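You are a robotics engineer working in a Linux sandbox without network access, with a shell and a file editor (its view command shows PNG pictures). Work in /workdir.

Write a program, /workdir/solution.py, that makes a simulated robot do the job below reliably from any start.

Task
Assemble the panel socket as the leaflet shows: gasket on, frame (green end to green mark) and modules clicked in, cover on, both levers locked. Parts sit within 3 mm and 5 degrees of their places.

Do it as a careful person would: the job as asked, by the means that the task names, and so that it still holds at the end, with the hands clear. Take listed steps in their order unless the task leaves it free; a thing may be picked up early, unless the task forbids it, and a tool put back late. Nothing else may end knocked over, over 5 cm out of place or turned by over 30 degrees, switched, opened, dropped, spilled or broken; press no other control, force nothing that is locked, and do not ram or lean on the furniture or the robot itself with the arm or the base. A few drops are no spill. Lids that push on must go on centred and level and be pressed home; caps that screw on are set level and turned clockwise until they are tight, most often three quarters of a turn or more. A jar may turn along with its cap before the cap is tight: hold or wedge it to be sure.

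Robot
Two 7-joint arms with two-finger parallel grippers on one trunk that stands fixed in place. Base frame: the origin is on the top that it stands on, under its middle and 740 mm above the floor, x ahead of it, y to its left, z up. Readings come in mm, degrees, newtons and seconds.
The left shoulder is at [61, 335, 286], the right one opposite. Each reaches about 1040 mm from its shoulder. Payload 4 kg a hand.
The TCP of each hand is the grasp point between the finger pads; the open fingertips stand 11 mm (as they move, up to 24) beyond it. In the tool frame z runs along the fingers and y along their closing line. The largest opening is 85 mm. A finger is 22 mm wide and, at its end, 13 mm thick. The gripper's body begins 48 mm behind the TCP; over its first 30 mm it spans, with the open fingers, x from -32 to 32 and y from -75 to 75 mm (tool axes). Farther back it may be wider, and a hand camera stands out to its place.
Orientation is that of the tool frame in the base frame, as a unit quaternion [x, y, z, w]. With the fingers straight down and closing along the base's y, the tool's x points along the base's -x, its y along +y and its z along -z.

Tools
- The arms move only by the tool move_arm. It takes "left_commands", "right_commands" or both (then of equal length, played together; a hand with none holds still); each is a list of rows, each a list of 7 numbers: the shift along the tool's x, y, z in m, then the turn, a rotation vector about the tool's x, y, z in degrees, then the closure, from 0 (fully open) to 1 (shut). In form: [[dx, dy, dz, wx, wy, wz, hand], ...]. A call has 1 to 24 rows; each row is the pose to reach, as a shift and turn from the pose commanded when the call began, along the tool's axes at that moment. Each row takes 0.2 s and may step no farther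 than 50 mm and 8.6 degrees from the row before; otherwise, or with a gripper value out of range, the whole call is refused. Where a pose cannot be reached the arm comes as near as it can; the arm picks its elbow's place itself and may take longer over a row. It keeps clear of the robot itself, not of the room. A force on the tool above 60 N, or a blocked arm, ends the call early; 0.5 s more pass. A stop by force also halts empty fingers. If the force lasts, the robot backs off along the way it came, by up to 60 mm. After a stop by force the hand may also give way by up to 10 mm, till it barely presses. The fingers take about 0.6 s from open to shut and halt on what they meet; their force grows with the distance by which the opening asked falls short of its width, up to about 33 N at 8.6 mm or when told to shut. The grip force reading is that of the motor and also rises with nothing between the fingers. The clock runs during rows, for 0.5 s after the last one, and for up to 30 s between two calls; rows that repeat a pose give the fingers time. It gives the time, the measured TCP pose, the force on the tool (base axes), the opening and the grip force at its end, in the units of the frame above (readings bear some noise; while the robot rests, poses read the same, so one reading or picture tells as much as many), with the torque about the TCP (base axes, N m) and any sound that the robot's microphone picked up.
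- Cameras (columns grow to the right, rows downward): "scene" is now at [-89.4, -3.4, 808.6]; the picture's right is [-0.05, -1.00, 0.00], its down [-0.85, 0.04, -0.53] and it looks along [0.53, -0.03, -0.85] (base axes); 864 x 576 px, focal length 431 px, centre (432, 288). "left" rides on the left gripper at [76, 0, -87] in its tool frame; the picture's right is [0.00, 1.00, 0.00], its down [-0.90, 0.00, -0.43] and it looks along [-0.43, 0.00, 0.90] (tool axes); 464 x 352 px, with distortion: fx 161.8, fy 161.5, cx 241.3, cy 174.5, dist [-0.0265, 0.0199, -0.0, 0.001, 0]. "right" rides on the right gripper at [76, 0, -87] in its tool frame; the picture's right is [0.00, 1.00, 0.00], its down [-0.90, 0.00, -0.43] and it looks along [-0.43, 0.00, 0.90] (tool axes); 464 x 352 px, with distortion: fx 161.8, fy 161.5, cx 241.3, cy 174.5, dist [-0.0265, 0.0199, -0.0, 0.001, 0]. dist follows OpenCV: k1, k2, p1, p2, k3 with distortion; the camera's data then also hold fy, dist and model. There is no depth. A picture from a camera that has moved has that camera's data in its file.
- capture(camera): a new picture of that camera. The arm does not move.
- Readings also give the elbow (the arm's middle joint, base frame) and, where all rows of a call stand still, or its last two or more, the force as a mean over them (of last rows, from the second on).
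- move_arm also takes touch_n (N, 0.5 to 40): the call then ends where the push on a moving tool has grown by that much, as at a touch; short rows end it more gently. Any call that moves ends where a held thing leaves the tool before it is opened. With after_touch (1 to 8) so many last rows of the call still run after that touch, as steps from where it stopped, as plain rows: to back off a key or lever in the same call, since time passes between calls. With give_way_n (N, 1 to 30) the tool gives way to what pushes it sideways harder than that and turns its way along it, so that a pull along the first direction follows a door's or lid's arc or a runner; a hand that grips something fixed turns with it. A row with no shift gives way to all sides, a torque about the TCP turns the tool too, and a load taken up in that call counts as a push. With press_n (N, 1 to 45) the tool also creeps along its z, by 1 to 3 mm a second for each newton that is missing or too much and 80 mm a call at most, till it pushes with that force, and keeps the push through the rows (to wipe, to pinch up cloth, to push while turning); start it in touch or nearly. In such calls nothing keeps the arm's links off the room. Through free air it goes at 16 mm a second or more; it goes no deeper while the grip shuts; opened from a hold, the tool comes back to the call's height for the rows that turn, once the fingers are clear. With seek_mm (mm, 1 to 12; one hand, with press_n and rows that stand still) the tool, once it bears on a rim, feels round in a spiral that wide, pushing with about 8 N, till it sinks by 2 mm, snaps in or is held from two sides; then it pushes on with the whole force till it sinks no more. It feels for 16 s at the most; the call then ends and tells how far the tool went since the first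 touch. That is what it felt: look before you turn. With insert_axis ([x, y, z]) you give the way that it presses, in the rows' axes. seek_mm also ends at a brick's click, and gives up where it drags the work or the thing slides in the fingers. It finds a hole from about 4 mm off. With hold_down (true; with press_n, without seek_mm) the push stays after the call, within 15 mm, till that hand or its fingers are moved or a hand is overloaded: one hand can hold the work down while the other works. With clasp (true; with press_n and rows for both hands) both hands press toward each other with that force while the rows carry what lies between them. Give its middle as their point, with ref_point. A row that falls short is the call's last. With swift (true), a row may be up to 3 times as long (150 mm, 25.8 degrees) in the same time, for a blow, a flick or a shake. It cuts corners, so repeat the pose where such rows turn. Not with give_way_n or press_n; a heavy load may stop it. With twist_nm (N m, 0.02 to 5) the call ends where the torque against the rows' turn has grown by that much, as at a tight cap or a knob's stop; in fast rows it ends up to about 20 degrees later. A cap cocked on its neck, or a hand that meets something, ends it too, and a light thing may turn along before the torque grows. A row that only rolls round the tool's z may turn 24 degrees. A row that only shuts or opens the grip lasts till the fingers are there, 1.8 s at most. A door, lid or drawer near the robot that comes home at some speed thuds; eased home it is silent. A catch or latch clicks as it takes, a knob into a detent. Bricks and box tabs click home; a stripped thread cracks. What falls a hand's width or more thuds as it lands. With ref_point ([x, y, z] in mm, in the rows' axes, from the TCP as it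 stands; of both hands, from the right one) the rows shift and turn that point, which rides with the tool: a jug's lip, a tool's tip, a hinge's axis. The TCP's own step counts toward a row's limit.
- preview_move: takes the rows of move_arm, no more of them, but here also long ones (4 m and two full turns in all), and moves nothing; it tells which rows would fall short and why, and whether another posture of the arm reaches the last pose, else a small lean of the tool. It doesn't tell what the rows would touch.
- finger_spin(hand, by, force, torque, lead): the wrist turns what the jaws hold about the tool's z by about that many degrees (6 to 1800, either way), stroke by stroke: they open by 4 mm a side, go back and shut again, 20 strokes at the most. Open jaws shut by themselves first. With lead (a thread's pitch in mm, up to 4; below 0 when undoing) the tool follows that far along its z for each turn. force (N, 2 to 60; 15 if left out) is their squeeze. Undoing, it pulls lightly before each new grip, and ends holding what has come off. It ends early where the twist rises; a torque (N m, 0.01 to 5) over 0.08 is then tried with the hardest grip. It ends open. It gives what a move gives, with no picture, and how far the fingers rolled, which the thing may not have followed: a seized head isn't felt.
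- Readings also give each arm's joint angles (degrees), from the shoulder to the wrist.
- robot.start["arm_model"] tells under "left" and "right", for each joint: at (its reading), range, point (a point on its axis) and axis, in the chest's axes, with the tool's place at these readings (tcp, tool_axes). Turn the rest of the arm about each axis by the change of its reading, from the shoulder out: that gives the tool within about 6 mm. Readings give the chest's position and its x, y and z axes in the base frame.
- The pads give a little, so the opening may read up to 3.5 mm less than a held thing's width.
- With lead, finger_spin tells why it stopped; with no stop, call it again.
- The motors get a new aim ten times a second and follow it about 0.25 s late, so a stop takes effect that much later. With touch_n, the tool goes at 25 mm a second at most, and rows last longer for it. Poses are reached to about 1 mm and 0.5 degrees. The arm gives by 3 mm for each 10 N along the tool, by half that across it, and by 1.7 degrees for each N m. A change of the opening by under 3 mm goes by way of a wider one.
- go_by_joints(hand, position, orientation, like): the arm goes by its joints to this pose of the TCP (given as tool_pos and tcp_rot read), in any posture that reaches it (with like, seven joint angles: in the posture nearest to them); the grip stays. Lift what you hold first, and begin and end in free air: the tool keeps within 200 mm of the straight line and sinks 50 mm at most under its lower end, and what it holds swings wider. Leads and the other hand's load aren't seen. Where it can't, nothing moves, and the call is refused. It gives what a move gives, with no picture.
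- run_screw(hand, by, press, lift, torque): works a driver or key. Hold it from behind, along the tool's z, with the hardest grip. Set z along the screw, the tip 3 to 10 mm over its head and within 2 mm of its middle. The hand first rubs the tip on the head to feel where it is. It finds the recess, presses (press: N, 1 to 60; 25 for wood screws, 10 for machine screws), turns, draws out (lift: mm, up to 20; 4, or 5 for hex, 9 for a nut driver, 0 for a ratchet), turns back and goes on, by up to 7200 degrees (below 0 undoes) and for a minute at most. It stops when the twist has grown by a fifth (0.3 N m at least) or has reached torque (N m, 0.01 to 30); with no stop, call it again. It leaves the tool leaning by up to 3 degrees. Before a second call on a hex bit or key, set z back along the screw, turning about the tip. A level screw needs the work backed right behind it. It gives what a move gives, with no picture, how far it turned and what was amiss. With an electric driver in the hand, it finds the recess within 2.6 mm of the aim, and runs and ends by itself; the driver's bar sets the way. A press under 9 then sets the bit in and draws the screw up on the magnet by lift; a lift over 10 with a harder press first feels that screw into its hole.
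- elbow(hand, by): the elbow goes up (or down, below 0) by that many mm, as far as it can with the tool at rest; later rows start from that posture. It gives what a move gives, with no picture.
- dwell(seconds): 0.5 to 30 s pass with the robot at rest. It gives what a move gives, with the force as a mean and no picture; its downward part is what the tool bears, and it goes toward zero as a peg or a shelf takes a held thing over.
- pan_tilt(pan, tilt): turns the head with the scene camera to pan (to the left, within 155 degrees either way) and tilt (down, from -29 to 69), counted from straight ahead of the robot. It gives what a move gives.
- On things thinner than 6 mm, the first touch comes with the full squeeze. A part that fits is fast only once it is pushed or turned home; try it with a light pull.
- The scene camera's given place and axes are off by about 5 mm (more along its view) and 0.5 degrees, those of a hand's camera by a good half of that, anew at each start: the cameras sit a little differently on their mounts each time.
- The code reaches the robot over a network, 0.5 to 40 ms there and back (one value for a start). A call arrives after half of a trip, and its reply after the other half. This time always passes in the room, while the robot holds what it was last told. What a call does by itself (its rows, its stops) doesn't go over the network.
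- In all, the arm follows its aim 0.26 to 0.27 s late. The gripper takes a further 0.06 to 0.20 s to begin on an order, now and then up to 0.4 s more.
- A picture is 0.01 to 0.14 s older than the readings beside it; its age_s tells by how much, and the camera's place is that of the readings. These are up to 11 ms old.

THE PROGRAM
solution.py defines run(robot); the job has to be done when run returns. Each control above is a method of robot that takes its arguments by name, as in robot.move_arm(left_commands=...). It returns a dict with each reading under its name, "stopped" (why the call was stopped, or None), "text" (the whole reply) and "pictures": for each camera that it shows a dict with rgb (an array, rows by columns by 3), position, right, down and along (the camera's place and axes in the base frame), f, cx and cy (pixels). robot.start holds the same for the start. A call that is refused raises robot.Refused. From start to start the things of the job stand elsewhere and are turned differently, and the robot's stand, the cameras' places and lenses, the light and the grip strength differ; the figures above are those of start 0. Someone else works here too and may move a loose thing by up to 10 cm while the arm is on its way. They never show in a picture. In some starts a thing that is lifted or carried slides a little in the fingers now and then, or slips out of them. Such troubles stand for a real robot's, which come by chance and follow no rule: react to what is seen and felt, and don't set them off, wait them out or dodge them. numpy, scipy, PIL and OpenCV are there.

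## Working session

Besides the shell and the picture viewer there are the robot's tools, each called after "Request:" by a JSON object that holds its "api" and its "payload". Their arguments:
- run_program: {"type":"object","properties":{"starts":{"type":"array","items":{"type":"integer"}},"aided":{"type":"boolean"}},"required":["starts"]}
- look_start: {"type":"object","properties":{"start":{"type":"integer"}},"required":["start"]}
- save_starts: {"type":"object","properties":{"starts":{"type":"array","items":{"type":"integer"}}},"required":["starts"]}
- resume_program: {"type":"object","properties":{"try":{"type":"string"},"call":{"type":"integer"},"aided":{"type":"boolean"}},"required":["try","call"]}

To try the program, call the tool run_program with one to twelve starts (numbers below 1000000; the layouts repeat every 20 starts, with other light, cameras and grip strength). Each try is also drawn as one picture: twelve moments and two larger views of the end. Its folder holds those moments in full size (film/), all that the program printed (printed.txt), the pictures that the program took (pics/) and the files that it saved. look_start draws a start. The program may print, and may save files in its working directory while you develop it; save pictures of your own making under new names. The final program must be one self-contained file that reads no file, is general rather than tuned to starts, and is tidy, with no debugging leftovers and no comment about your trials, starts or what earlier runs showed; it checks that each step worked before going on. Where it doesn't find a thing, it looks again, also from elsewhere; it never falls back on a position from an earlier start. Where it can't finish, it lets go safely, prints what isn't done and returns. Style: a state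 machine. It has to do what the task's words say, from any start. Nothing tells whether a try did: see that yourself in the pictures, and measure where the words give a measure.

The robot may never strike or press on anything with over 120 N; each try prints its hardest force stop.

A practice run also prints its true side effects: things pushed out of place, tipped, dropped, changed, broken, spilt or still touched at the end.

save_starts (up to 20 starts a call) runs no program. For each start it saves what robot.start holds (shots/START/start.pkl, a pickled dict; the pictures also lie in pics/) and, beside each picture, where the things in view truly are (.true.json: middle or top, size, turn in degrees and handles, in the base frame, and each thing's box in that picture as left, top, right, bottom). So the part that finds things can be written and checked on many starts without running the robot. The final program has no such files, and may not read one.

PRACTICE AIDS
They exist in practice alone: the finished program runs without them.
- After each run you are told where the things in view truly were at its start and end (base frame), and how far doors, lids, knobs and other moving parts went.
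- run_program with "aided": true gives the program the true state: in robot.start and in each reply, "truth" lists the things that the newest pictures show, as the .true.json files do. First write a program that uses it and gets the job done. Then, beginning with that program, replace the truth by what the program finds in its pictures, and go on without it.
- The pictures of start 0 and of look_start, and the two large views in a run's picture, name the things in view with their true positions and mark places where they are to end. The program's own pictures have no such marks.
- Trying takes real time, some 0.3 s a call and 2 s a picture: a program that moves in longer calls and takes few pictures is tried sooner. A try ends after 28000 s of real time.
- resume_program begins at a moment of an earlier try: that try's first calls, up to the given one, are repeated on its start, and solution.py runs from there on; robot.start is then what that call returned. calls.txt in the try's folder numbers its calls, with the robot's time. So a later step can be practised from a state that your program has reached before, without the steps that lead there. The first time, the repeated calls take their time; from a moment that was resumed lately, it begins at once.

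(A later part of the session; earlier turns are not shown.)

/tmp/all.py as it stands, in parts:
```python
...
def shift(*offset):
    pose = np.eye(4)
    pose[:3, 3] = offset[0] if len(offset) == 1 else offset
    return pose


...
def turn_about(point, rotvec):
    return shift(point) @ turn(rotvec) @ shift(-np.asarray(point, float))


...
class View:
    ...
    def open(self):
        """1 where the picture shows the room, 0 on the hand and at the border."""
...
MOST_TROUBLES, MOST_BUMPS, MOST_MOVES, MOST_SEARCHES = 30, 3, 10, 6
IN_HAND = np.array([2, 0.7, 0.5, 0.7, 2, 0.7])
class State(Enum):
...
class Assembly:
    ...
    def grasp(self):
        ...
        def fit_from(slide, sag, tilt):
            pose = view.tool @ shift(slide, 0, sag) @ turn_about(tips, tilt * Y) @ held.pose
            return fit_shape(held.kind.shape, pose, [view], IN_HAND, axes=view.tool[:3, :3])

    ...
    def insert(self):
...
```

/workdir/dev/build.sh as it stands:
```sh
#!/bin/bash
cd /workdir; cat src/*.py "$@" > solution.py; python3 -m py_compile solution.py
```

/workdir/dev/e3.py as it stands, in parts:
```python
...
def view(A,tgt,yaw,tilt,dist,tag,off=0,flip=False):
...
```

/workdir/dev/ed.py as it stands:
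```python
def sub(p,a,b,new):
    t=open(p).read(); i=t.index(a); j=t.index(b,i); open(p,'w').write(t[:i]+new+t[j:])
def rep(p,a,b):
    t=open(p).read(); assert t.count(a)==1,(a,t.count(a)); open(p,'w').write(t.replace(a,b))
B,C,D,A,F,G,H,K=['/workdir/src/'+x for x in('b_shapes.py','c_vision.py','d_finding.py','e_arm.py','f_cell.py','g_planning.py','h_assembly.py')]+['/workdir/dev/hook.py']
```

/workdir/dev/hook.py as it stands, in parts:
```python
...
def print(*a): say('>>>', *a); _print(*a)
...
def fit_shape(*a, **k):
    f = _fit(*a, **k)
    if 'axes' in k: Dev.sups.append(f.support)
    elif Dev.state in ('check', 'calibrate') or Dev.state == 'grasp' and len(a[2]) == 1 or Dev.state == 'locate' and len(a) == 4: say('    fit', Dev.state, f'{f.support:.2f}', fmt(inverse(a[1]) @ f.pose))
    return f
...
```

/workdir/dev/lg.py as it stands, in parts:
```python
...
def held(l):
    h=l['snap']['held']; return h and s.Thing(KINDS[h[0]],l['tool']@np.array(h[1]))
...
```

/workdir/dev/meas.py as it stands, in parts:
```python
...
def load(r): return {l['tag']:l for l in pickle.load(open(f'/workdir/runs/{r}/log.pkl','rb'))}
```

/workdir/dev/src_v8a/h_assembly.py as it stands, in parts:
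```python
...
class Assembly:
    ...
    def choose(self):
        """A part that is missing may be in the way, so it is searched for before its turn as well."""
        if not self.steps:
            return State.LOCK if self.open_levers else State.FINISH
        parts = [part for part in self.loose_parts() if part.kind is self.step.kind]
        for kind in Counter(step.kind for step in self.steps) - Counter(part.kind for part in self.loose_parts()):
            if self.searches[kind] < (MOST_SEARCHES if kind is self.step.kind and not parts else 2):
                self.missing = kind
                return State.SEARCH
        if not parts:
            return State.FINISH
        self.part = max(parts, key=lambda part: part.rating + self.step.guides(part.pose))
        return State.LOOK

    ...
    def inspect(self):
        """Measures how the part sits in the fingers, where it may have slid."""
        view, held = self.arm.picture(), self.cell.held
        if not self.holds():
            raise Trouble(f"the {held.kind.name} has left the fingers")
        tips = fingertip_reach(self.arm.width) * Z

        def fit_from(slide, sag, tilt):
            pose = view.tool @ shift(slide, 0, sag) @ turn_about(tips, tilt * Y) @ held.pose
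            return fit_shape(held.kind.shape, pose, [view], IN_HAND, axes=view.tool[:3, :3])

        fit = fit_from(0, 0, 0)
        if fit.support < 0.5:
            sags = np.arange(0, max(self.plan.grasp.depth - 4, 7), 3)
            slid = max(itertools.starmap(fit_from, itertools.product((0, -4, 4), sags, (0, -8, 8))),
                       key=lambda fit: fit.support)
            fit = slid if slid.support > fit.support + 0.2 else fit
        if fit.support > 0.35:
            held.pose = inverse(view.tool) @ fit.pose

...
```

```bash
cd /workdir; cat > dev/z3.py <<'EOF'
import pickle,numpy as np
D=sum((pickle.load(open(f'/tmp/insp{i}.pkl','rb')) for i in (0,1)),[])
def ev(th,gain,sags,tilts,show=False,pen=0):
    E={0:[],1:[]}
    for d in D:
        R=d['R']; f=R[0,0,0]
        if f[0]<th:
            c=[(v[0]-pen*(k[2]!=0),v) for k,v in R.items() if k[1] in sags and k[2] in tilts]; b=max(c,key=lambda x:x[0])
            if b[0]>f[0]+gain: f=b[1]
        e=f[1] if f[0]>.35 else d['e0']
        slid=int(np.linalg.norm(d['e0'])>2.5); E[slid].append((np.hypot(*e[:2]),abs(e[2])))
        if show and (np.hypot(*e[:2])>2.2 or abs(e[2])>2.5): print(d['run'],d['calls'],d['name'],f"w{d['w']:.0f} lean{d['lean']:.0f} sag{d['sag']:.1f} s0 {R[0,0,0][0]:.2f} best {max(v[0] for v in R.values()):.2f}",e.round(1))
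    print(th,gain,sags,tilts,pen,*[f"n{len(v)} xy>1.8:{sum(a>1.8 for a,b in v)} z>2.5:{sum(b>2.5 for a,b in v)}" for v in E.values()])
for th in (.5,.7,.8,1):
  for g in (.05,.1,.15,.2):
    ev(th,g,(0,3,6,9,12),(0,-8,8))
for g in (.05,.1,.15):
    ev(1,g,(0,3,6,9,12),(0,)); ev(1,g,(0,3,6,9,12),(0,8,-8),pen=.1);  ev(1,g,(-3,-6,0,3,6,9,12),(0,8,-8),pen=.1)
ev(1,.1,(0,3,6,9,12),(0,8,-8),True,.1)
EOF
python3 dev/z3.py
```

```text
0.5 0.05 (0, 3, 6, 9, 12) (0, -8, 8) 0 n385 xy>1.8:17 z>2.5:0 n389 xy>1.8:97 z>2.5:250
0.5 0.1 (0, 3, 6, 9, 12) (0, -8, 8) 0 n385 xy>1.8:17 z>2.5:0 n389 xy>1.8:97 z>2.5:250
0.5 0.15 (0, 3, 6, 9, 12) (0, -8, 8) 0 n385 xy>1.8:17 z>2.5:0 n389 xy>1.8:97 z>2.5:250
0.5 0.2 (0, 3, 6, 9, 12) (0, -8, 8) 0 n385 xy>1.8:17 z>2.5:0 n389 xy>1.8:97 z>2.5:251
0.7 0.05 (0, 3, 6, 9, 12) (0, -8, 8) 0 n385 xy>1.8:36 z>2.5:22 n389 xy>1.8:117 z>2.5:169
0.7 0.1 (0, 3, 6, 9, 12) (0, -8, 8) 0 n385 xy>1.8:31 z>2.5:15 n389 xy>1.8:116 z>2.5:172
0.7 0.15 (0, 3, 6, 9, 12) (0, -8, 8) 0 n385 xy>1.8:21 z>2.5:5 n389 xy>1.8:114 z>2.5:182
0.7 0.2 (0, 3, 6, 9, 12) (0, -8, 8) 0 n385 xy>1.8:18 z>2.5:1 n389 xy>1.8:112 z>2.5:199
0.8 0.05 (0, 3, 6, 9, 12) (0, -8, 8) 0 n385 xy>1.8:69 z>2.5:72 n389 xy>1.8:116 z>2.5:154
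0.8 0.1 (0, 3, 6, 9, 12) (0, -8, 8) 0 n385 xy>1.8:50 z>2.5:47 n389 xy>1.8:117 z>2.5:162
0.8 0.15 (0, 3, 6, 9, 12) (0, -8, 8) 0 n385 xy>1.8:32 z>2.5:18 n389 xy>1.8:115 z>2.5:179
0.8 0.2 (0, 3, 6, 9, 12) (0, -8, 8) 0 n385 xy>1.8:20 z>2.5:3 n389 xy>1.8:114 z>2.5:199
1 0.05 (0, 3, 6, 9, 12) (0, -8, 8) 0 n385 xy>1.8:88 z>2.5:104 n389 xy>1.8:115 z>2.5:152
1 0.1 (0, 3, 6, 9, 12) (0, -8, 8) 0 n385 xy>1.8:58 z>2.5:60 n389 xy>1.8:116 z>2.5:160
1 0.15 (0, 3, 6, 9, 12) (0, -8, 8) 0 n385 xy>1.8:32 z>2.5:18 n389 xy>1.8:115 z>2.5:178
1 0.2 (0, 3, 6, 9, 12) (0, -8, 8) 0 n385 xy>1.8:20 z>2.5:3 n389 xy>1.8:114 z>2.5:199
1 0.05 (0, 3, 6, 9, 12) (0,) 0 n385 xy>1.8:80 z>2.5:104 n389 xy>1.8:109 z>2.5:154
1 0.05 (0, 3, 6, 9, 12) (0, 8, -8) 0.1 n385 xy>1.8:81 z>2.5:105 n389 xy>1.8:108 z>2.5:153
1 0.05 (-3, -6, 0, 3, 6, 9, 12) (0, 8, -8) 0.1 n385 xy>1.8:79 z>2.5:111 n389 xy>1.8:108 z>2.5:153
1 0.1 (0, 3, 6, 9, 12) (0,) 0 n385 xy>1.8:54 z>2.5:60 n389 xy>1.8:109 z>2.5:162
1 0.1 (0, 3, 6, 9, 12) (0, 8, -8) 0.1 n385 xy>1.8:54 z>2.5:60 n389 xy>1.8:108 z>2.5:161
1 0.1 (-3, -6, 0, 3, 6, 9, 12) (0, 8, -8) 0.1 n385 xy>1.8:54 z>2.5:62 n389 xy>1.8:108 z>2.5:161
1 0.15 (0, 3, 6, 9, 12) (0,) 0 n385 xy>1.8:31 z>2.5:18 n389 xy>1.8:109 z>2.5:179
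1 0.15 (0, 3, 6, 9, 12) (0, 8, -8) 0.1 n385 xy>1.8:31 z>2.5:18 n389 xy>1.8:108 z>2.5:178
1 0.15 (-3, -6, 0, 3, 6, 9, 12) (0, 8, -8) 0.1 n385 xy>1.8:32 z>2.5:19 n389 xy>1.8:108 z>2.5:178
025_start36 214 orange module w14 lean0 sag3.3 s0 0.77 best 0.95 [-0.7  1.3 -2.5]
025_start36 248 white module w30 lean0 sag3.1 s0 0.78 best 0.84 [1.6 1.6 2.8]
025_start36 281 blue module w14 lean15 sag8.7 s0 0.77 best 0.96 [-0.7  0.4 -4.6]
025_start36 357 purple module w14 lean0 sag0.0 s0 0.86 best 0.96 [-2.  -0.3 -3. ]
025_start36 432 yellow module w30 lean15 sag8.1 s0 0.57 best 0.88 [-0.9  0.2 -3.9]
026_start23 281 frame w36 lean0 sag3.0 s0 0.69 best 0.69 [ 2.5 -2.5  1.8]
026_start23 327 orange module w30 lean1 sag0.0 s0 0.69 best 0.83 [-1.2  0.9 -3.3]
026_start23 327 orange module w30 lean1 sag9.0 s0 0.24 best 0.83 [ 0.8 -1.3  2.7]
026_start25 244 frame w36 lean0 sag4.2 s0 0.53 best 0.76 [ 2.1 -1.6  1.1]
026_start25 285 orange module w15 lean0 sag0.0 s0 0.73 best 0.86 [-1.  -0.8 -3.1]
026_start25 285 orange module w15 lean0 sag9.0 s0 0.64 best 0.86 [-1.  -0.8 -3.1]
026_start25 364 white module w14 lean0 sag6.8 s0 0.64 best 0.77 [-0.7 -1.8 -2.8]
026_start25 397 blue module w15 lean0 sag0.0 s0 0.78 best 0.90 [-3.5 -0.5 -6.1]
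026_start25 397 blue module w15 lean0 sag5.1 s0 0.58 best 0.92 [-2.4 -0.2 -4.2]
026_start25 559 white module w30 lean60 sag3.9 s0 0.70 best 0.79 [ 0.3 -0.2  2.7]
026_start25 587 white module w30 lean1 sag7.7 s0 0.28 best 0.69 [-1.8  1.7 -4.6]
026_start25 621 purple module w15 lean16 sag7.5 s0 0.63 best 0.76 [-0.8 -1.2 -4.8]
026_start25 713 yellow module w30 lean0 sag7.3 s0 0.41 best 0.80 [-2.8  2.1 -4.8]
026_start26 240 orange module w30 lean0 sag0.0 s0 0.64 best 0.76 [-3.4 -1.6 -6.5]
026_start26 240 orange module w30 lean0 sag7.8 s0 0.46 best 0.76 [-2.5 -0.8 -4.8]
026_start26 457 orange module w15 lean30 sag5.7 s0 0.51 best 0.83 [ 1.  -2.1 -2.2]
026_start26 485 orange module w14 lean0 sag3.9 s0 0.69 best 0.96 [-1.9  2.5 -5.4]
026_start26 604 blue module w30 lean2 sag0.0 s0 0.70 best 0.83 [ 0.9 -0.4 -3.4]
026_start26 604 blue module w30 lean2 sag5.2 s0 0.45 best 0.84 [ 1.3 -0.8 -4.2]
026_start26 727 white module w30 lean0 sag9.2 s0 0.32 best 0.72 [ 0.  -1.5 -3.3]
026_start26 764 purple module w30 lean0 sag9.5 s0 0.25 best 0.89 [-1.   0.  -3.2]
026_start26 823 purple module w30 lean1 sag0.0 s0 0.66 best 0.81 [-1.3  1.7 -3. ]
026_start26 823 purple module w30 lean1 sag5.5 s0 0.55 best 0.81 [-1.5  1.9 -3.4]
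026_start26 859 yellow module w14 lean0 sag7.0 s0 0.65 best 0.93 [-1.3 -1.6 -4.2]
026_start27 176 frame w37 lean0 sag0.0 s0 0.60 best 0.79 [-1.   2.4  0.7]
026_start29 442 orange module w15 lean0 sag0.0 s0 0.76 best 0.92 [ 1.1 -1.7 -3.5]
026_start29 442 orange module w15 lean0 sag7.4 s0 0.61 best 0.89 [ 1.4 -2.5 -5. ]
026_start29 505 blue module w30 lean0 sag0.0 s0 0.83 best 0.95 [ 1.  -1.1 -3.9]
026_start29 505 blue module w30 lean0 sag8.8 s0 0.31 best 0.94 [ 1.1 -1.2 -4. ]
026_start37 208 frame w37 lean1 sag5.4 s0 0.46 best 0.74 [ 1.4 -2.5  0.7]
026_start37 302 orange module w14 lean0 sag0.0 s0 0.77 best 0.97 [-2.  -0.9 -3.1]
026_start37 302 orange module w14 lean0 sag4.1 s0 0.73 best 0.96 [-3.  -1.3 -4.8]
026_start37 337 white module w14 lean0 sag6.2 s0 0.61 best 0.76 [-0.4 -1.4 -3.3]
026_start37 373 blue module w15 lean0 sag0.0 s0 0.76 best 0.94 [-1.4  0.7 -2.5]
026_start37 373 blue module w15 lean0 sag8.6 s0 0.69 best 0.97 [-1.6  0.9 -2.9]
026_start37 407 white module w30 lean15 sag4.6 s0 0.62 best 0.74 [-1.4 -1.2 -4.5]
026_start37 442 purple module w30 lean0 sag0.0 s0 0.73 best 0.84 [-1.4  1.6 -3.6]
026_start37 442 purple module w30 lean0 sag3.4 s0 0.61 best 0.84 [-1.3  1.5 -3.2]
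026_start37 477 yellow module w15 lean0 sag0.0 s0 0.75 best 0.95 [ 0.2  1.8 -3.3]
026_start37 477 yellow module w15 lean0 sag5.8 s0 0.56 best 0.95 [ 0.2  1.9 -3.5]
026_start39 397 purple module w15 lean0 sag9.6 s0 0.51 best 0.88 [ 0.6  2.  -3.3]
026_start39 436 yellow module w30 lean0 sag5.6 s0 0.71 best 0.80 [ 2.7 -0.2  5.3]
026_start39 530 cover w52 lean0 sag7.4 s0 0.42 best 0.86 [-0.6  0.1 -2.9]
027_start40 190 orange module w30 lean1 sag9.7 s0 0.23 best 0.82 [-1.5 -0.9  3.9]
027_start40 258 blue module w14 lean1 sag6.0 s0 0.62 best 0.74 [-0.9  1.2 -2.8]
027_start40 380 yellow module w15 lean2 sag9.6 s0 0.68 best 0.89 [ 0.7 -1.1  3.4]
027_start40 417 cover w52 lean1 sag6.2 s0 0.33 best 0.77 [ 0.4 -0.1 -2.8]
027_start41 317 white module w15 lean0 sag8.1 s0 0.53 best 0.80 [-2.5  1.6 -4. ]
027_start41 351 purple module w30 lean0 sag0.0 s0 0.62 best 0.75 [-1.3 -1.8 -3.1]
027_start41 351 purple module w30 lean0 sag8.0 s0 0.41 best 0.76 [-1.8 -2.2 -4.1]
027_start46 149 frame w36 lean0 sag0.0 s0 0.72 best 0.72 [ 1.8 -1.6  0.1]
027_start46 149 frame w36 lean0 sag9.5 s0 0.30 best 0.70 [ 2.  -1.8  0.5]
027_start46 188 orange module w30 lean0 sag0.0 s0 0.75 best 0.88 [ 1.3 -0.7 -2.6]
027_start46 218 white module w30 lean0 sag3.1 s0 0.67 best 0.81 [-1.1  1.2  3.1]
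027_start46 309 purple module w30 lean0 sag9.7 s0 0.30 best 0.61 [-0.9  2.5  3.6]
027_start46 345 yellow module w30 lean1 sag4.0 s0 0.83 best 0.83 [-2.   1.6  3.9]
027_start49 194 frame w37 lean15 sag0.0 s0 0.74 best 0.74 [ 2.2 -2.5 -0.3]
027_start49 237 orange module w15 lean0 sag8.8 s0 0.66 best 0.78 [-0.5 -1.7 -3.2]
027_start49 270 white module w30 lean1 sag6.4 s0 0.39 best 0.78 [ 1.1 -0.6 -3. ]
027_start49 350 blue module w30 lean0 sag0.0 s0 0.79 best 0.92 [ 0.5 -1.4 -2.8]
027_start49 350 blue module w30 lean0 sag4.6 s0 0.45 best 0.94 [ 0.9 -2.  -4.1]
027_start49 438 white module w15 lean60 sag0.0 s0 0.36 best 0.48 [-0.3  0.  -3.9]
027_start51 134 gasket w52 lean0 sag6.8 s0 0.42 best 0.84 [ 0.3 -0.4 -2.5]
027_start51 340 purple module w30 lean0 sag0.0 s0 0.82 best 0.95 [ 0.8 -1.5 -3.3]
027_start51 340 purple module w30 lean0 sag3.2 s0 0.67 best 0.95 [ 0.8 -1.4 -3.1]
027_start51 375 yellow module w30 lean0 sag8.0 s0 0.29 best 0.76 [ 0.3  2.3 -4.2]
027_start52 143 frame w37 lean0 sag6.6 s0 0.28 best 0.75 [-2.1 -0.7 -0.9]
027_start52 184 orange module w15 lean0 sag9.5 s0 0.62 best 0.95 [-2.2 -0.7 -2.9]
027_start52 214 white module w14 lean0 sag3.5 s0 0.63 best 0.81 [ 0.1  2.5 -2.7]
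027_start52 246 blue module w14 lean0 sag0.0 s0 0.83 best 0.94 [-1.3  2.  -3.6]
027_start52 246 blue module w14 lean0 sag8.9 s0 0.64 best 0.94 [-1.3  2.1 -3.7]
027_start52 307 purple module w30 lean0 sag5.4 s0 0.43 best 0.86 [-1.7 -1.9 -3.5]
027_start52 338 yellow module w30 lean0 sag0.0 s0 0.74 best 0.89 [-2.5 -0.3 -2.6]
027_start52 338 yellow module w30 lean0 sag6.0 s0 0.47 best 0.89 [-2.5 -0.3 -2.6]
027_start57 228 orange module w30 lean0 sag4.7 s0 0.49 best 0.83 [-1.   1.8 -4.5]
027_start57 264 white module w30 lean0 sag9.2 s0 0.44 best 0.75 [-1.5  0.2 -2.7]
027_start57 302 blue module w15 lean0 sag4.6 s0 0.74 best 0.99 [-2.   1.6 -5.3]
027_start57 339 white module w30 lean15 sag3.9 s0 0.69 best 0.77 [0.8 0.9 3.1]
027_start57 377 purple module w30 lean0 sag5.0 s0 0.55 best 0.79 [-1.5  1.9 -3.4]
027_start57 412 yellow module w15 lean0 sag0.0 s0 0.87 best 0.98 [-0.1  2.9 -5.9]
027_start57 412 yellow module w15 lean0 sag7.1 s0 0.61 best 0.98 [-0.1  2.4 -4.9]
027_start57 446 cover w52 lean0 sag6.9 s0 0.47 best 0.81 [-0.2 -0.5 -2.8]
027_start59 161 frame w36 lean0 sag6.9 s0 0.32 best 0.72 [-3.  -0.7 -2.2]
027_start59 205 orange module w30 lean0 sag5.0 s0 0.58 best 0.76 [ 2.1 -2.9 -3.6]
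027_start59 268 blue module w15 lean15 sag0.0 s0 0.84 best 0.98 [-0.7 -0.1 -3.8]
027_start59 268 blue module w15 lean15 sag8.7 s0 0.61 best 0.98 [-0.8 -0.2 -4.1]
028_start43 258 orange module w30 lean0 sag0.0 s0 0.79 best 0.94 [ 0.2 -0.9 -2.6]
028_start43 258 orange module w30 lean0 sag8.9 s0 0.28 best 0.94 [ 0.2 -0.9 -2.7]
028_start43 472 purple module w15 lean0 sag8.8 s0 0.61 best 0.89 [-1.   1.2 -3.4]
028_start43 513 yellow module w30 lean0 sag0.0 s0 0.81 best 0.92 [-0.8 -0.1 -3.6]
028_start43 513 yellow module w30 lean0 sag5.9 s0 0.49 best 0.92 [-0.9 -0.2 -3.7]
028_start44 241 orange module w30 lean1 sag0.0 s0 0.62 best 0.78 [-1.   1.4 -3.3]
028_start44 241 orange module w30 lean1 sag7.6 s0 0.54 best 0.76 [-1.6  2.  -4.7]
028_start44 277 white module w15 lean0 sag4.9 s0 0.77 best 0.85 [-0.6 -1.4  5. ]
028_start44 370 purple module w15 lean1 sag3.9 s0 0.77 best 0.80 [1.  0.8 3.8]
028_start44 405 yellow module w15 lean1 sag9.1 s0 0.57 best 0.79 [-0.   0.1  2.8]
028_start45 229 orange module w15 lean1 sag0.0 s0 0.73 best 0.87 [-0.8 -1.  -3.1]
028_start45 229 orange module w15 lean1 sag6.4 s0 0.68 best 0.87 [-0.6 -0.9 -2.8]
028_start45 369 purple module w15 lean15 sag4.9 s0 0.76 best 0.85 [1.1 1.2 5.5]
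028_start45 403 yellow module w15 lean0 sag9.0 s0 0.66 best 0.91 [-1.4 -0.9 -3.2]
028_start47 274 blue module w14 lean0 sag4.3 s0 0.77 best 0.77 [1.5 1.3 4.1]
028_start47 345 purple module w15 lean0 sag8.7 s0 0.62 best 0.71 [-1.  -0.7  8.6]
028_start47 466 cover w52 lean0 sag9.7 s0 0.30 best 0.70 [ 0.1  0.3 -3.4]
028_start53 233 white module w15 lean0 sag4.7 s0 0.68 best 0.75 [-1.2 -0.7  4. ]
028_start53 268 blue module w30 lean16 sag4.0 s0 0.57 best 0.77 [-1.1  1.1 -5.2]
028_start53 336 purple module w14 lean0 sag8.0 s0 0.55 best 0.76 [-1.3 -1.5 -3.8]
028_start53 375 yellow module w30 lean0 sag4.2 s0 0.67 best 0.80 [-2.3  2.  -4.9]
025_start36 172 frame w37 lean1 sag4.9 s0 0.74 best 0.78 [-1.1  0.7  2.9]
025_start36 218 orange module w14 lean0 sag3.3 s0 0.68 best 0.89 [-1.6 -0.5 -3.1]
025_start36 252 white module w30 lean1 sag3.1 s0 0.55 best 0.83 [-1.1  1.1 -2.5]
025_start36 437 yellow module w30 lean16 sag8.1 s0 0.54 best 0.82 [-1.   1.1 -3.5]
025_start36 472 cover w52 lean1 sag6.8 s0 0.54 best 0.89 [-0.2  0.  -3.6]
026_start23 277 frame w36 lean0 sag8.7 s0 0.33 best 0.67 [ 2.5 -2.4  1.9]
026_start23 322 orange module w30 lean0 sag0.0 s0 0.75 best 0.85 [-1.3  2.3 -3.1]
026_start23 322 orange module w30 lean0 sag3.0 s0 0.76 best 0.85 [ 0.1 -0.7  2.8]
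026_start23 360 white module w30 lean0 sag9.0 s0 0.38 best 0.84 [ 1.7 -1.4 -2.8]
026_start25 281 orange module w15 lean0 sag0.0 s0 0.82 best 0.94 [-0.4  2.5 -3.2]
026_start25 281 orange module w15 lean0 sag4.2 s0 0.63 best 0.93 [-0.6  3.4 -4.9]
026_start25 312 white module w15 lean0 sag9.0 s0 0.62 best 0.82 [-0.2 -1.8 -2.9]
026_start25 401 blue module w15 lean0 sag0.0 s0 0.73 best 0.84 [-0.7 -1.6 -3. ]
026_start25 401 blue module w15 lean0 sag5.1 s0 0.71 best 0.84 [-1.  -2.  -3.9]
026_start25 504 white module w34 lean15 sag6.0 s0 0.42 best 0.84 [-0.3 -0.3 -2.8]
026_start25 555 white module w30 lean30 sag3.2 s0 0.27 best 0.78 [ 0.6 -2.7 -1.5]
026_start25 582 white module w30 lean0 sag3.9 s0 0.68 best 0.72 [-0.3  1.7  4.2]
026_start25 617 purple module w15 lean15 sag7.7 s0 0.53 best 0.93 [-1.4  0.1 -4.8]
026_start25 658 yellow module w15 lean0 sag7.5 s0 0.55 best 0.96 [-0.8 -2.5 -4.2]
026_start25 718 yellow module w30 lean1 sag7.3 s0 0.53 best 0.78 [-2.1  2.2 -5. ]
026_start26 147 frame w37 lean0 sag10.0 s0 0.40 best 0.82 [-1.1  2.2  0.6]
026_start26 296 orange module w34 lean16 sag0.0 s0 0.77 best 0.90 [ 0.4 -3.3 -3.6]
026_start26 336 orange module w14 lean30 sag0.0 s0 0.71 best 0.85 [-2.9  0.  -1.8]
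026_start26 362 orange module w15 lean0 sag7.8 s0 0.62 best 0.98 [-1.5  1.1 -4.3]
026_start26 427 orange module w14 lean60 sag0.0 s0 0.91 best 0.91 [-1.2  2.1 -1.8]
026_start26 462 orange module w15 lean59 sag0.0 s0 0.77 best 0.94 [ 1.4 -1.9 -2.4]
026_start26 489 orange module w14 lean0 sag3.9 s0 0.72 best 0.79 [0.4 0.5 3.5]
026_start26 600 blue module w30 lean0 sag0.0 s0 0.66 best 0.76 [-1.1  0.  -2.9]
026_start26 819 purple module w30 lean0 sag0.0 s0 0.61 best 0.76 [ 1.7  0.6 -2.9]
026_start26 854 yellow module w15 lean0 sag5.5 s0 0.65 best 0.98 [-2.  -0.  -3.2]
026_start27 171 frame w37 lean0 sag7.2 s0 0.30 best 0.78 [-0.6  2.2  0.6]
026_start29 351 orange module w30 lean0 sag0.0 s0 0.80 best 0.93 [-1.5 -1.8 -3.1]
026_start29 351 orange module w30 lean0 sag4.6 s0 0.48 best 0.91 [-2.1 -2.4 -4.4]
026_start29 446 orange module w15 lean1 sag0.0 s0 0.74 best 0.86 [-0.4 -1.4 -3.5]
026_start29 446 orange module w15 lean1 sag3.6 s0 0.62 best 0.86 [-0.1 -1.2 -2.9]
026_start29 477 white module w30 lean1 sag8.8 s0 0.50 best 0.72 [-0.6  1.3  2.8]
026_start29 510 blue module w30 lean0 sag0.0 s0 0.63 best 0.75 [ 1.5 -1.3 -2.7]
026_start29 510 blue module w30 lean0 sag8.5 s0 0.52 best 0.78 [ 1.7 -1.4 -3.2]
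026_start37 204 frame w37 lean3 sag5.4 s0 0.37 best 0.69 [ 1.4 -1.7  0.9]
026_start37 248 orange module w30 lean0 sag4.1 s0 0.48 best 0.77 [-1.1  2.9 -4.6]
026_start37 307 orange module w14 lean0 sag0.0 s0 0.73 best 0.88 [-0.7 -0.9 -3.4]
026_start37 307 orange module w14 lean0 sag6.2 s0 0.62 best 0.88 [-0.6 -0.9 -3.3]
026_start37 377 blue module w14 lean0 sag0.0 s0 0.77 best 0.88 [-0.9 -0.5 -3.2]
026_start37 411 white module w30 lean16 sag3.4 s0 0.73 best 0.83 [ 1.3 -1.   3.4]
026_start37 446 purple module w30 lean2 sag0.0 s0 0.74 best 0.84 [-1.5  0.8 -2.9]
026_start37 446 purple module w30 lean2 sag5.8 s0 0.44 best 0.84 [-1.5  0.9 -3.1]
026_start37 481 yellow module w14 lean1 sag0.0 s0 0.75 best 0.86 [-1.  -0.8 -2.6]
026_start37 481 yellow module w14 lean1 sag4.4 s0 0.76 best 0.83 [1.  1.5 4.8]
026_start39 204 orange module w30 lean0 sag5.1 s0 0.56 best 0.87 [ 1.7 -1.6 -3. ]
026_start39 275 blue module w15 lean15 sag0.0 s0 0.84 best 0.97 [-0.7 -0.8 -2.9]
026_start39 275 blue module w15 lean15 sag4.4 s0 0.72 best 0.95 [-0.9 -1.1 -4.5]
026_start39 402 purple module w15 lean1 sag5.6 s0 0.79 best 0.79 [ 1.4 -1.2  5.2]
026_start39 440 yellow module w30 lean0 sag3.7 s0 0.77 best 0.77 [1.6 1.4 3.5]
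026_start39 526 cover w52 lean0 sag7.4 s0 0.47 best 0.87 [-0.5 -0.5 -3. ]
027_start40 186 orange module w30 lean0 sag9.7 s0 0.48 best 0.72 [ 2.3  1.4 -2.5]
027_start40 220 white module w15 lean0 sag6.5 s0 0.56 best 0.76 [-1.2  2.  -2.8]
027_start40 254 blue module w14 lean0 sag0.0 s0 0.71 best 0.87 [ 3.7  0.4 -5.5]
027_start40 254 blue module w14 lean0 sag6.0 s0 0.63 best 0.88 [ 2.3  0.3 -2.7]
027_start40 339 purple module w14 lean0 sag0.0 s0 0.79 best 0.96 [-3.2  3.  -6.5]
027_start40 339 purple module w14 lean0 sag10.0 s0 0.56 best 0.88 [-1.8  1.8 -2.6]
027_start40 376 yellow module w15 lean0 sag0.0 s0 0.75 best 0.88 [ 0.1  2.4 -3.4]
027_start40 376 yellow module w15 lean0 sag9.6 s0 0.60 best 0.86 [ 0.2  2.1 -2.8]
027_start41 203 orange module w30 lean0 sag6.7 s0 0.42 best 0.90 [-3.1 -2.6 -5.2]
027_start41 275 blue module w30 lean0 sag0.0 s0 0.80 best 0.94 [-2.6  0.2 -3. ]
027_start41 275 blue module w30 lean0 sag5.9 s0 0.36 best 0.94 [-2.7  0.2 -3.1]
027_start41 312 white module w15 lean0 sag8.1 s0 0.52 best 0.79 [-1.8 -2.5 -4.6]
027_start41 382 yellow module w30 lean15 sag0.0 s0 0.62 best 0.83 [-1.2  0.7 -3.2]
027_start41 382 yellow module w30 lean15 sag9.5 s0 0.46 best 0.82 [-1.   0.6 -2.6]
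027_start46 144 frame w36 lean0 sag9.5 s0 0.38 best 0.79 [-1.1  2.   0.5]
027_start46 214 white module w30 lean0 sag3.1 s0 0.67 best 0.82 [-0.1 -1.4 -2.6]
027_start46 244 blue module w15 lean0 sag9.0 s0 0.43 best 0.89 [-0.  -1.3 -2.6]
027_start46 341 yellow module w30 lean0 sag0.0 s0 0.69 best 0.81 [-0.3 -1.3 -3.4]
027_start46 341 yellow module w30 lean0 sag4.0 s0 0.58 best 0.79 [-0.5 -2.5 -5.3]
027_start49 190 frame w37 lean15 sag0.0 s0 0.71 best 0.72 [ 2.1 -1.8 -0.5]
027_start49 190 frame w37 lean15 sag8.8 s0 0.44 best 0.73 [ 1.9 -1.7 -0.6]
027_start49 233 orange module w15 lean0 sag0.0 s0 0.86 best 0.97 [-2.7  1.7 -6.3]
027_start49 233 orange module w15 lean0 sag6.4 s0 0.69 best 0.98 [-2.6  1.6 -5.9]
027_start49 542 purple module w14 lean0 sag6.8 s0 0.50 best 0.91 [-2.5 -0.6 -4.9]
027_start49 578 yellow module w15 lean0 sag6.1 s0 0.64 best 0.97 [-1.5 -0.2 -3.4]
027_start51 138 gasket w52 lean0 sag3.3 s0 0.60 best 0.78 [ 0.  -0.5 -2.8]
027_start51 210 orange module w30 lean0 sag7.3 s0 0.66 best 0.78 [ 1.9 -1.2  4.2]
027_start51 243 white module w15 lean1 sag3.2 s0 0.75 best 0.81 [-1.2 -1.   3.1]
027_start51 278 blue module w30 lean1 sag0.0 s0 0.73 best 0.88 [ 1.6 -1.2 -2.8]
027_start51 278 blue module w30 lean1 sag8.0 s0 0.39 best 0.91 [ 2.  -1.6 -3.7]
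027_start51 344 purple module w30 lean1 sag0.0 s0 0.55 best 0.72 [ 1.3 -1.3 -2.8]
027_start51 344 purple module w30 lean1 sag8.3 s0 0.43 best 0.71 [-1.8  1.   5.4]
027_start51 379 yellow module w30 lean1 sag0.0 s0 0.69 best 0.81 [-0.6  1.1 -3.1]
027_start51 379 yellow module w30 lean1 sag6.6 s0 0.46 best 0.80 [-1.6  2.1 -5.4]
027_start51 412 cover w52 lean0 sag9.5 s0 0.41 best 0.84 [-0.3  0.5 -3.4]
027_start52 188 orange module w15 lean0 sag3.5 s0 0.83 best 0.84 [ 0.4 -0.6  3.5]
027_start52 250 blue module w14 lean0 sag0.0 s0 0.68 best 0.86 [-1.9  2.  -3.2]
027_start52 250 blue module w14 lean0 sag6.0 s0 0.67 best 0.85 [-1.9  1.9 -3.2]
027_start52 311 purple module w30 lean3 sag6.9 s0 0.66 best 0.79 [-2.4 -2.  -4.6]
027_start52 342 yellow module w30 lean1 sag4.8 s0 0.84 best 0.88 [1.  0.6 4.8]
027_start52 374 cover w52 lean1 sag4.7 s0 0.63 best 0.85 [-0.2 -0.2 -2.8]
027_start57 232 orange module w30 lean1 sag3.9 s0 0.90 best 0.90 [ 2.  -1.9  4.1]
027_start57 343 white module w30 lean16 sag6.9 s0 0.76 best 0.86 [ 2.2 -1.9  6.7]
027_start57 381 purple module w30 lean1 sag0.0 s0 0.63 best 0.75 [-1.9  2.1 -5.5]
027_start57 381 purple module w30 lean1 sag8.7 s0 0.18 best 0.70 [-0.9  1.2 -2.9]
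027_start59 209 orange module w30 lean0 sag0.0 s0 0.67 best 0.88 [-0.9 -1.7 -2.8]
027_start59 272 blue module w15 lean15 sag5.6 s0 0.66 best 0.78 [-1.1  0.6  6.1]
027_start59 343 purple module w15 lean0 sag7.2 s0 0.68 best 0.88 [-1.7  1.7 -4.3]
027_start59 376 yellow module w30 lean1 sag8.9 s0 0.23 best 0.91 [0.2 0.6 3. ]
027_start59 409 cover w52 lean1 sag4.0 s0 0.53 best 0.83 [-0.4 -0.2 -3.3]
028_start43 299 white module w30 lean1 sag8.8 s0 0.45 best 0.71 [ 1.5 -0.4 -3.1]
028_start43 476 purple module w15 lean0 sag5.6 s0 0.60 best 0.78 [-0.7 -0.2 -3.6]
028_start43 518 yellow module w30 lean1 sag3.6 s0 0.71 best 0.81 [-1.8  1.6  2.9]
028_start44 237 orange module w30 lean0 sag0.0 s0 0.73 best 0.83 [ 1.1  1.3 -3.2]
028_start44 237 orange module w30 lean0 sag9.6 s0 0.26 best 0.82 [ 0.9  1.1 -2.6]
028_start44 303 blue module w15 lean0 sag9.1 s0 0.63 best 0.96 [-2.1  0.8 -2.9]
028_start44 335 white module w30 lean15 sag3.4 s0 0.63 best 0.79 [-2.2  0.4 -4.7]
028_start44 366 purple module w15 lean0 sag5.7 s0 0.69 best 0.96 [-1.1  1.2 -3. ]
028_start44 401 yellow module w15 lean0 sag0.0 s0 0.82 best 0.93 [-1.6 -1.7 -3.7]
028_start44 401 yellow module w15 lean0 sag6.0 s0 0.66 best 0.95 [-1.6 -1.7 -3.7]
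028_start45 225 orange module w15 lean0 sag0.0 s0 0.78 best 0.96 [-0.2  2.2 -3.3]
028_start45 225 orange module w15 lean0 sag5.2 s0 0.63 best 0.97 [-0.3  2.7 -4. ]
028_start45 298 blue module w15 lean0 sag0.0 s0 0.75 best 0.96 [-1.4 -1.1 -3.5]
028_start45 298 blue module w15 lean0 sag9.0 s0 0.48 best 0.96 [-1.4 -1.1 -3.5]
028_start45 331 white module w15 lean0 sag9.2 s0 0.48 best 0.65 [-2.   1.1 -2.7]
028_start45 365 purple module w15 lean15 sag0.0 s0 0.78 best 0.97 [-1.2 -0.1 -3.7]
028_start45 365 purple module w15 lean15 sag6.6 s0 0.61 best 0.94 [-1.9  0.1 -6.1]
028_start45 399 yellow module w15 lean0 sag0.0 s0 0.79 best 0.97 [-1.1 -2.3 -3.3]
028_start45 399 yellow module w15 lean0 sag5.4 s0 0.69 best 0.97 [-1.2 -2.6 -3.8]
028_start47 209 orange module w15 lean15 sag0.0 s0 0.72 best 0.94 [-2.1 -0.4 -9.3]
028_start47 209 orange module w15 lean15 sag9.2 s0 0.66 best 0.84 [-0.8 -0.2 -2.9]
028_start47 240 white module w30 lean0 sag8.7 s0 0.29 best 0.69 [0.8 1.2 2.5]
028_start47 340 purple module w15 lean0 sag0.0 s0 0.79 best 0.94 [-3.6 -1.5 -6. ]
028_start47 340 purple module w15 lean0 sag9.5 s0 0.58 best 0.90 [-2.  -1.2 -2.6]
028_start53 298 white module w30 lean15 sag6.9 s0 0.36 best 0.79 [-1.6 -0.7 -5.2]
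028_start53 332 purple module w15 lean0 sag7.0 s0 0.63 best 0.98 [-0.   2.7 -4.8]
028_start53 370 yellow module w30 lean0 sag4.4 s0 0.71 best 0.84 [ 1.  -0.7  4.3]
1 0.1 (0, 3, 6, 9, 12) (0, 8, -8) 0.1 n385 xy>1.8:54 z>2.5:60 n389 xy>1.8:108 z>2.5:161
```

```bash
cd /workdir; cat > /tmp/e.py <<'EOF'
import sys; sys.path.insert(0,'/workdir/dev')
from ed import *
sub(H,'        def fit_from(slide, sag, tilt):','        if fit.support > 0.35:','''        def fit_from(sag, tilt):
            pose = shift(0, 0, -sag) @ view.tool @ turn_about(tips, tilt * Y) @ held.pose
            return fit_shape(held.kind.shape, pose, [view], IN_HAND, axes=view.tool[:3, :3])

        fit = fit_from(0, 0)
        if fit.support < 0.7:
            sags = np.arange(0, max(self.plan.grasp.depth - 4, 7), 3)
            slid = max((fit_from(sag, tilt) for sag in sags for tilt in (0, -8, 8)), key=lambda fit: fit.support)
            fit = slid if slid.support > fit.support + 0.2 else fit
''')
rep(H,"        if not parts:\n            return State.FINISH","        if not parts or self.moves > MOST_MOVES:\n            return State.FINISH")
EOF
python3 /tmp/e.py; bash dev/build.sh dev/hook.py dev/drop.py
```

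```text
(no output)
```

Request:
{"api": "run_program", "payload": {"starts": [60,61,62,63,64,65], "aided": true}}

```text
start 60: the program ran to its end; ended at 862 s after 485 calls; force stops 0; side effects: none; picture: runs/030_start60/film.png
truly, at the start (base frame, mm): gasket middle [708.0, 126.0, 17.0], turned 70.0 degrees; socket cover middle [589.0, 178.0, 31.0], turned 150.0 degrees; module frame middle [412.0, 131.0, 11.0], turned 118.0 degrees; orange power module middle [319.0, -18.0, 17.0], turned -146.0 degrees; white signal module middle [375.0, -233.0, 17.0], turned -140.0 degrees; blue air module middle [247.0, 36.0, 17.0], turned -89.0 degrees; white signal module middle [504.0, 56.0, 17.0], turned 135.0 degrees; purple data module middle [440.0, -167.0, 17.0], turned -130.0 degrees; yellow brake module middle [157.0, -214.0, 17.0], turned -170.0 degrees; leaflet middle [226.0, 241.0, 133.0], turned 47.0 degrees; right locking lever middle [511.0, 16.0, 52.0], turned to 45.0 degrees (shut 0.0, open 45.0); ribbed parts board middle [628.0, 155.0, 7.0], turned 70.0 degrees; left locking lever middle [408.0, -87.0, 52.0], turned to 45.0 degrees (shut 0.0, open 45.0); module stand middle [272.0, -180.0, 6.0], turned 45.0 degrees
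truly, at the end (base frame, mm): gasket middle [523.0, -13.0, 41.0], turned 62.0 degrees; socket cover middle [589.0, 178.0, 31.0], turned 150.0 degrees; module frame middle [412.0, 131.0, 11.0], turned 118.0 degrees; orange power module middle [319.0, -18.0, 17.0], turned -146.0 degrees; white signal module middle [375.0, -233.0, 17.0], turned -140.0 degrees; blue air module middle [247.0, 36.0, 17.0], turned -89.0 degrees; white signal module middle [504.0, 56.0, 17.0], turned 135.0 degrees; purple data module middle [440.0, -167.0, 17.0], turned -130.0 degrees; yellow brake module middle [157.0, -214.0, 17.0], turned -170.0 degrees
truly, parts that move: right locking lever turns from 0 (shut) to 45 (open) degrees: 45 at the start, 45 to 45 on the way, 45 at the end; left locking lever turns from 0 (shut) to 45 (open) degrees: 45 at the start, 45 to 45 on the way, 45 at the end
insert: dropped
search: the gasket isn't found
search: the gasket isn't found
search: the gasket isn't found
search: the gasket isn't found
search: the gasket isn't found
search: the gasket isn't found
Not done: gasket, frame, orange module, white module, blue module, white module, purple module, yellow module, cover, lever at the green end, lever at the plain end
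troubles 6 moves 0 cpu303 404 MB

start 61: the program ran to its end; ended at 1638 s after 989 calls; force stops 0; side effects: none; picture: runs/030_start61/film.png
truly, at the start (base frame, mm): gasket middle [711.0, 214.0, 17.0], turned 45.0 degrees; socket cover middle [590.0, 334.0, 35.0], turned 45.0 degrees; module frame middle [651.0, 275.0, 25.0], turned 45.0 degrees; orange power module middle [279.0, 73.0, 17.0], turned -141.0 degrees; white signal module middle [524.0, 143.0, 17.0], turned -31.0 degrees; blue air module middle [222.0, -27.0, 17.0], turned 8.0 degrees; white signal module middle [405.0, 162.0, 17.0], turned 147.0 degrees; purple data module middle [179.0, 30.0, 17.0], turned 155.0 degrees; yellow brake module middle [694.0, 89.0, 17.0], turned -8.0 degrees; leaflet middle [335.0, 354.0, 133.0], turned 51.0 degrees; left locking lever middle [478.0, -17.0, 52.0], turned to 45.0 degrees (shut 0.0, open 45.0); right locking lever middle [582.0, 87.0, 52.0], turned to 45.0 degrees (shut 0.0, open 45.0); ribbed parts board middle [650.0, 274.0, 7.0], turned 45.0 degrees; module stand middle [343.0, -110.0, 6.0], turned 45.0 degrees
truly, at the end (base frame, mm): socket cover middle [531.0, 35.0, 88.0], turned 45.0 degrees
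truly, parts that move: left locking lever turns from 0 (shut) to 45 (open) degrees: 45 at the start, -0 to 45 on the way, 0 at the end; right locking lever turns from 0 (shut) to 45 (open) degrees: 45 at the start, -0 to 45 on the way, -0 at the end
insert: dropped
insert: dropped
insert: dropped
insert: dropped
insert: dropped
insert: dropped
insert: dropped
The socket is assembled.
troubles 0 moves 0 cpu376 388 MB

start 62: the program ran to its end; ended at 1630 s after 908 calls; force stops 0; side effects: none; picture: runs/030_start62/film.png
truly, at the start (base frame, mm): gasket middle [261.0, 237.0, 17.0], turned 143.0 degrees; socket cover middle [117.0, 159.0, 30.0], turned 7.0 degrees; module frame middle [401.0, 245.0, 11.0], turned -70.0 degrees; orange power module middle [650.0, 3.0, 17.0], turned -169.0 degrees; white signal module middle [400.0, -37.0, 17.0], turned -158.0 degrees; blue air module middle [484.0, -169.0, 17.0], turned 34.0 degrees; white signal module middle [372.0, 12.0, 17.0], turned -116.0 degrees; purple data module middle [579.0, 48.0, 17.0], turned -56.0 degrees; yellow brake module middle [733.0, -88.0, 17.0], turned -41.0 degrees; left locking lever middle [511.0, -17.0, 52.0], turned to 45.0 degrees (shut 0.0, open 45.0); leaflet middle [272.0, -271.0, 133.0], turned 143.0 degrees; right locking lever middle [408.0, 87.0, 52.0], turned to 45.0 degrees (shut 0.0, open 45.0); module stand middle [605.0, -152.0, 6.0], turned 135.0 degrees
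truly, at the end (base frame, mm): gasket middle [460.0, 35.0, 65.0], turned 135.0 degrees; socket cover middle [117.0, 159.0, 30.0], turned 7.0 degrees; module frame middle [459.0, 36.0, 75.0], turned 135.0 degrees; orange power module middle [321.0, -70.0, 7.0], turned -46.0 degrees; white signal module middle [400.0, -37.0, 17.0], turned -158.0 degrees; blue air module middle [484.0, -169.0, 17.0], turned 34.0 degrees; white signal module middle [372.0, 12.0, 17.0], turned -116.0 degrees; purple data module middle [579.0, 48.0, 17.0], turned -57.0 degrees; yellow brake module middle [733.0, -88.0, 17.0], turned -41.0 degrees; connector hood middle [494.0, -719.0, 28.0], turned 140.0 degrees
truly, parts that move: left locking lever turns from 0 (shut) to 45 (open) degrees: 45 at the start, 45 to 45 on the way, 45 at the end; right locking lever turns from 0 (shut) to 45 (open) degrees: 45 at the start, 45 to 45 on the way, 45 at the end
insert: dropped
insert: dropped
insert: dropped
set_down: there is no way on with the orange module
set_down: there is no way on with the orange module
set_down: there is no way on with the orange module
set_down: there is no way on with the orange module
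set_down: there is no way on with the orange module
set_down: there is no way on with the orange module
set_down: there is no way on with the orange module
set_down: there is no way on with the orange module
approach: there is no way to take the orange module
approach: there is no way to take the orange module
Not done: orange module, white module, blue module, white module, purple module, yellow module, cover, lever at the green end, lever at the plain end
troubles 10 moves 11 cpu294 397 MB

start 63: the program ran to its end; ended at 1900 s after 1155 calls; force stops 0; side effects: none; picture: runs/030_start63/film.png
truly, at the start (base frame, mm): gasket middle [340.0, 247.0, 17.0], turned 119.0 degrees; socket cover middle [128.0, 241.0, 23.0], turned 22.0 degrees; module frame middle [419.0, -64.0, 18.0], turned 89.0 degrees; orange power module middle [473.0, -132.0, 17.0], turned 114.0 degrees; white signal module middle [566.0, -1.0, 7.0], turned 118.0 degrees; blue air module middle [575.0, 65.0, 17.0], turned -129.0 degrees; white signal module middle [538.0, 93.0, 17.0], turned -29.0 degrees; purple data module middle [453.0, -188.0, 17.0], turned -120.0 degrees; yellow brake module middle [522.0, -239.0, 17.0], turned -154.0 degrees; leaflet middle [259.0, -216.0, 133.0], turned 144.0 degrees; left locking lever middle [511.0, -17.0, 52.0], turned to 45.0 degrees (shut 0.0, open 45.0); right locking lever middle [408.0, 87.0, 52.0], turned to 45.0 degrees (shut 0.0, open 45.0); module stand middle [605.0, -152.0, 6.0], turned 135.0 degrees; ribbed parts board middle [266.0, 205.0, 7.0], turned 119.0 degrees
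truly, at the end (base frame, mm): gasket middle [459.0, 35.0, 65.0], turned 135.0 degrees; socket cover middle [460.0, 35.0, 88.0], turned -45.0 degrees; module frame middle [459.0, 36.0, 75.0], turned 135.0 degrees; orange power module middle [491.0, 4.0, 84.0], turned 135.0 degrees; white signal module middle [453.0, 42.0, 84.0], turned -45.0 degrees; blue air module middle [466.0, 29.0, 84.0], turned -45.0 degrees; white signal module middle [478.0, 17.0, 84.0], turned -45.0 degrees; purple data module middle [441.0, 54.0, 84.0], turned -45.0 degrees; yellow brake module middle [429.0, 66.0, 84.0], turned -45.0 degrees; connector hood middle [494.0, -719.0, 28.0], turned 140.0 degrees
truly, parts that move: left locking lever turns from 0 (shut) to 45 (open) degrees: 45 at the start, -0 to 45 on the way, -0 at the end; right locking lever turns from 0 (shut) to 45 (open) degrees: 45 at the start, -0 to 45 on the way, 0 at the end
insert: dropped
insert: dropped
grasp: the white module didn't come free
insert: dropped
grasp: the fingers didn't close on the cover
grasp: the cover has left the fingers
grasp: the fingers didn't close on the cover
grasp: the fingers didn't close on the cover
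set_down: there is no way on with the cover
grasp: the fingers didn't close on the cover
The socket is assembled.
troubles 7 moves 0 cpu401 408 MB

start 64: the program ran to its end; ended at 1853 s after 1143 calls; force stops 0; side effects: none; picture: runs/030_start64/film.png
truly, at the start (base frame, mm): gasket middle [214.0, 196.0, 17.0], turned 139.0 degrees; socket cover middle [70.0, 162.0, 24.0], turned 62.0 degrees; module frame middle [331.0, 259.0, 11.0], turned -45.0 degrees; orange power module middle [449.0, 80.0, 17.0], turned 44.0 degrees; white signal module middle [375.0, -66.0, 17.0], turned -51.0 degrees; blue air module middle [321.0, -95.0, 17.0], turned 65.0 degrees; white signal module middle [640.0, -72.0, 17.0], turned -20.0 degrees; purple data module middle [422.0, -96.0, 17.0], turned 43.0 degrees; yellow brake module middle [518.0, -276.0, 17.0], turned 143.0 degrees; leaflet middle [269.0, -262.0, 133.0], turned 128.0 degrees; left locking lever middle [441.0, -17.0, 52.0], turned to 45.0 degrees (shut 0.0, open 45.0); right locking lever middle [337.0, 87.0, 52.0], turned to 45.0 degrees (shut 0.0, open 45.0); module stand middle [534.0, -152.0, 6.0], turned 135.0 degrees; ribbed parts board middle [157.0, 132.0, 7.0], turned 139.0 degrees
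truly, at the end (base frame, mm): gasket middle [389.0, 35.0, 65.0], turned 135.0 degrees; socket cover middle [390.0, 35.0, 88.0], turned 135.0 degrees; module frame middle [388.0, 36.0, 75.0], turned 135.0 degrees; orange power module middle [420.0, 4.0, 84.0], turned 135.0 degrees; white signal module middle [383.0, 42.0, 84.0], turned -45.0 degrees; blue air module middle [395.0, 29.0, 84.0], turned 135.0 degrees; white signal module middle [408.0, 17.0, 84.0], turned -45.0 degrees; purple data module middle [370.0, 54.0, 84.0], turned -45.0 degrees; connector hood middle [424.0, -719.0, 28.0], turned 140.0 degrees; bench bin middle [467.0, -693.0, 43.0], turned 135.0 degrees; connector hood middle [497.0, -654.0, 28.0], turned 130.0 degrees
truly, parts that move: left locking lever turns from 0 (shut) to 45 (open) degrees: 45 at the start, -0 to 45 on the way, 0 at the end; right locking lever turns from 0 (shut) to 45 (open) degrees: 45 at the start, -0 to 45 on the way, -0 at the end
insert: dropped
grasp: the frame isn't under the hand
insert: dropped
insert: dropped
insert: dropped
search: the purple module isn't found
press: the purple module doesn't go home
approach: there is no way to take the purple module
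look: the purple module is no longer where it was
insert: dropped
The socket is assembled.
troubles 5 moves 0 cpu409 406 MB

start 65: the program ran to its end; ended at 1428 s after 819 calls; force stops 0; side effects: none; picture: runs/030_start65/film.png
truly, at the start (base frame, mm): gasket middle [374.0, 171.0, 17.0], turned 134.0 degrees; socket cover middle [259.0, 146.0, 31.0], turned 113.0 degrees; module frame middle [366.0, -103.0, 11.0], turned -99.0 degrees; orange power module middle [595.0, -151.0, 17.0], turned -172.0 degrees; white signal module middle [632.0, -118.0, 17.0], turned 179.0 degrees; blue air module middle [535.0, -207.0, 17.0], turned 105.0 degrees; white signal module middle [575.0, -315.0, 17.0], turned -117.0 degrees; purple data module middle [666.0, -17.0, 17.0], turned -103.0 degrees; yellow brake module middle [480.0, -298.0, 17.0], turned 166.0 degrees; right locking lever middle [478.0, 16.0, 52.0], turned to 45.0 degrees (shut 0.0, open 45.0); leaflet middle [321.0, -328.0, 133.0], turned 133.0 degrees; left locking lever middle [582.0, -87.0, 52.0], turned to 45.0 degrees (shut 0.0, open 45.0); ribbed parts board middle [313.0, 112.0, 7.0], turned 134.0 degrees; module stand middle [675.0, -223.0, 6.0], turned 135.0 degrees
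truly, at the end (base frame, mm): gasket middle [531.0, -35.0, 65.0], turned -45.0 degrees; socket cover middle [530.0, -35.0, 88.0], turned -45.0 degrees; module frame middle [529.0, -34.0, 75.0], turned 135.0 degrees; orange power module middle [561.0, -66.0, 84.0], turned -45.0 degrees; white signal module middle [549.0, -54.0, 84.0], turned 135.0 degrees; blue air module middle [537.0, -42.0, 84.0], turned -45.0 degrees; yellow brake module middle [499.0, -4.0, 84.0], turned -45.0 degrees
truly, parts that move: right locking lever turns from 0 (shut) to 45 (open) degrees: 45 at the start, -0 to 45 on the way, -0 at the end; left locking lever turns from 0 (shut) to 45 (open) degrees: 45 at the start, -0 to 45 on the way, 0 at the end
insert: dropped
insert: dropped
insert: dropped
insert: dropped
press: the purple module doesn't go home
insert: dropped
insert: dropped
The socket is assembled.
troubles 1 moves 0 cpu291 393 MB
```

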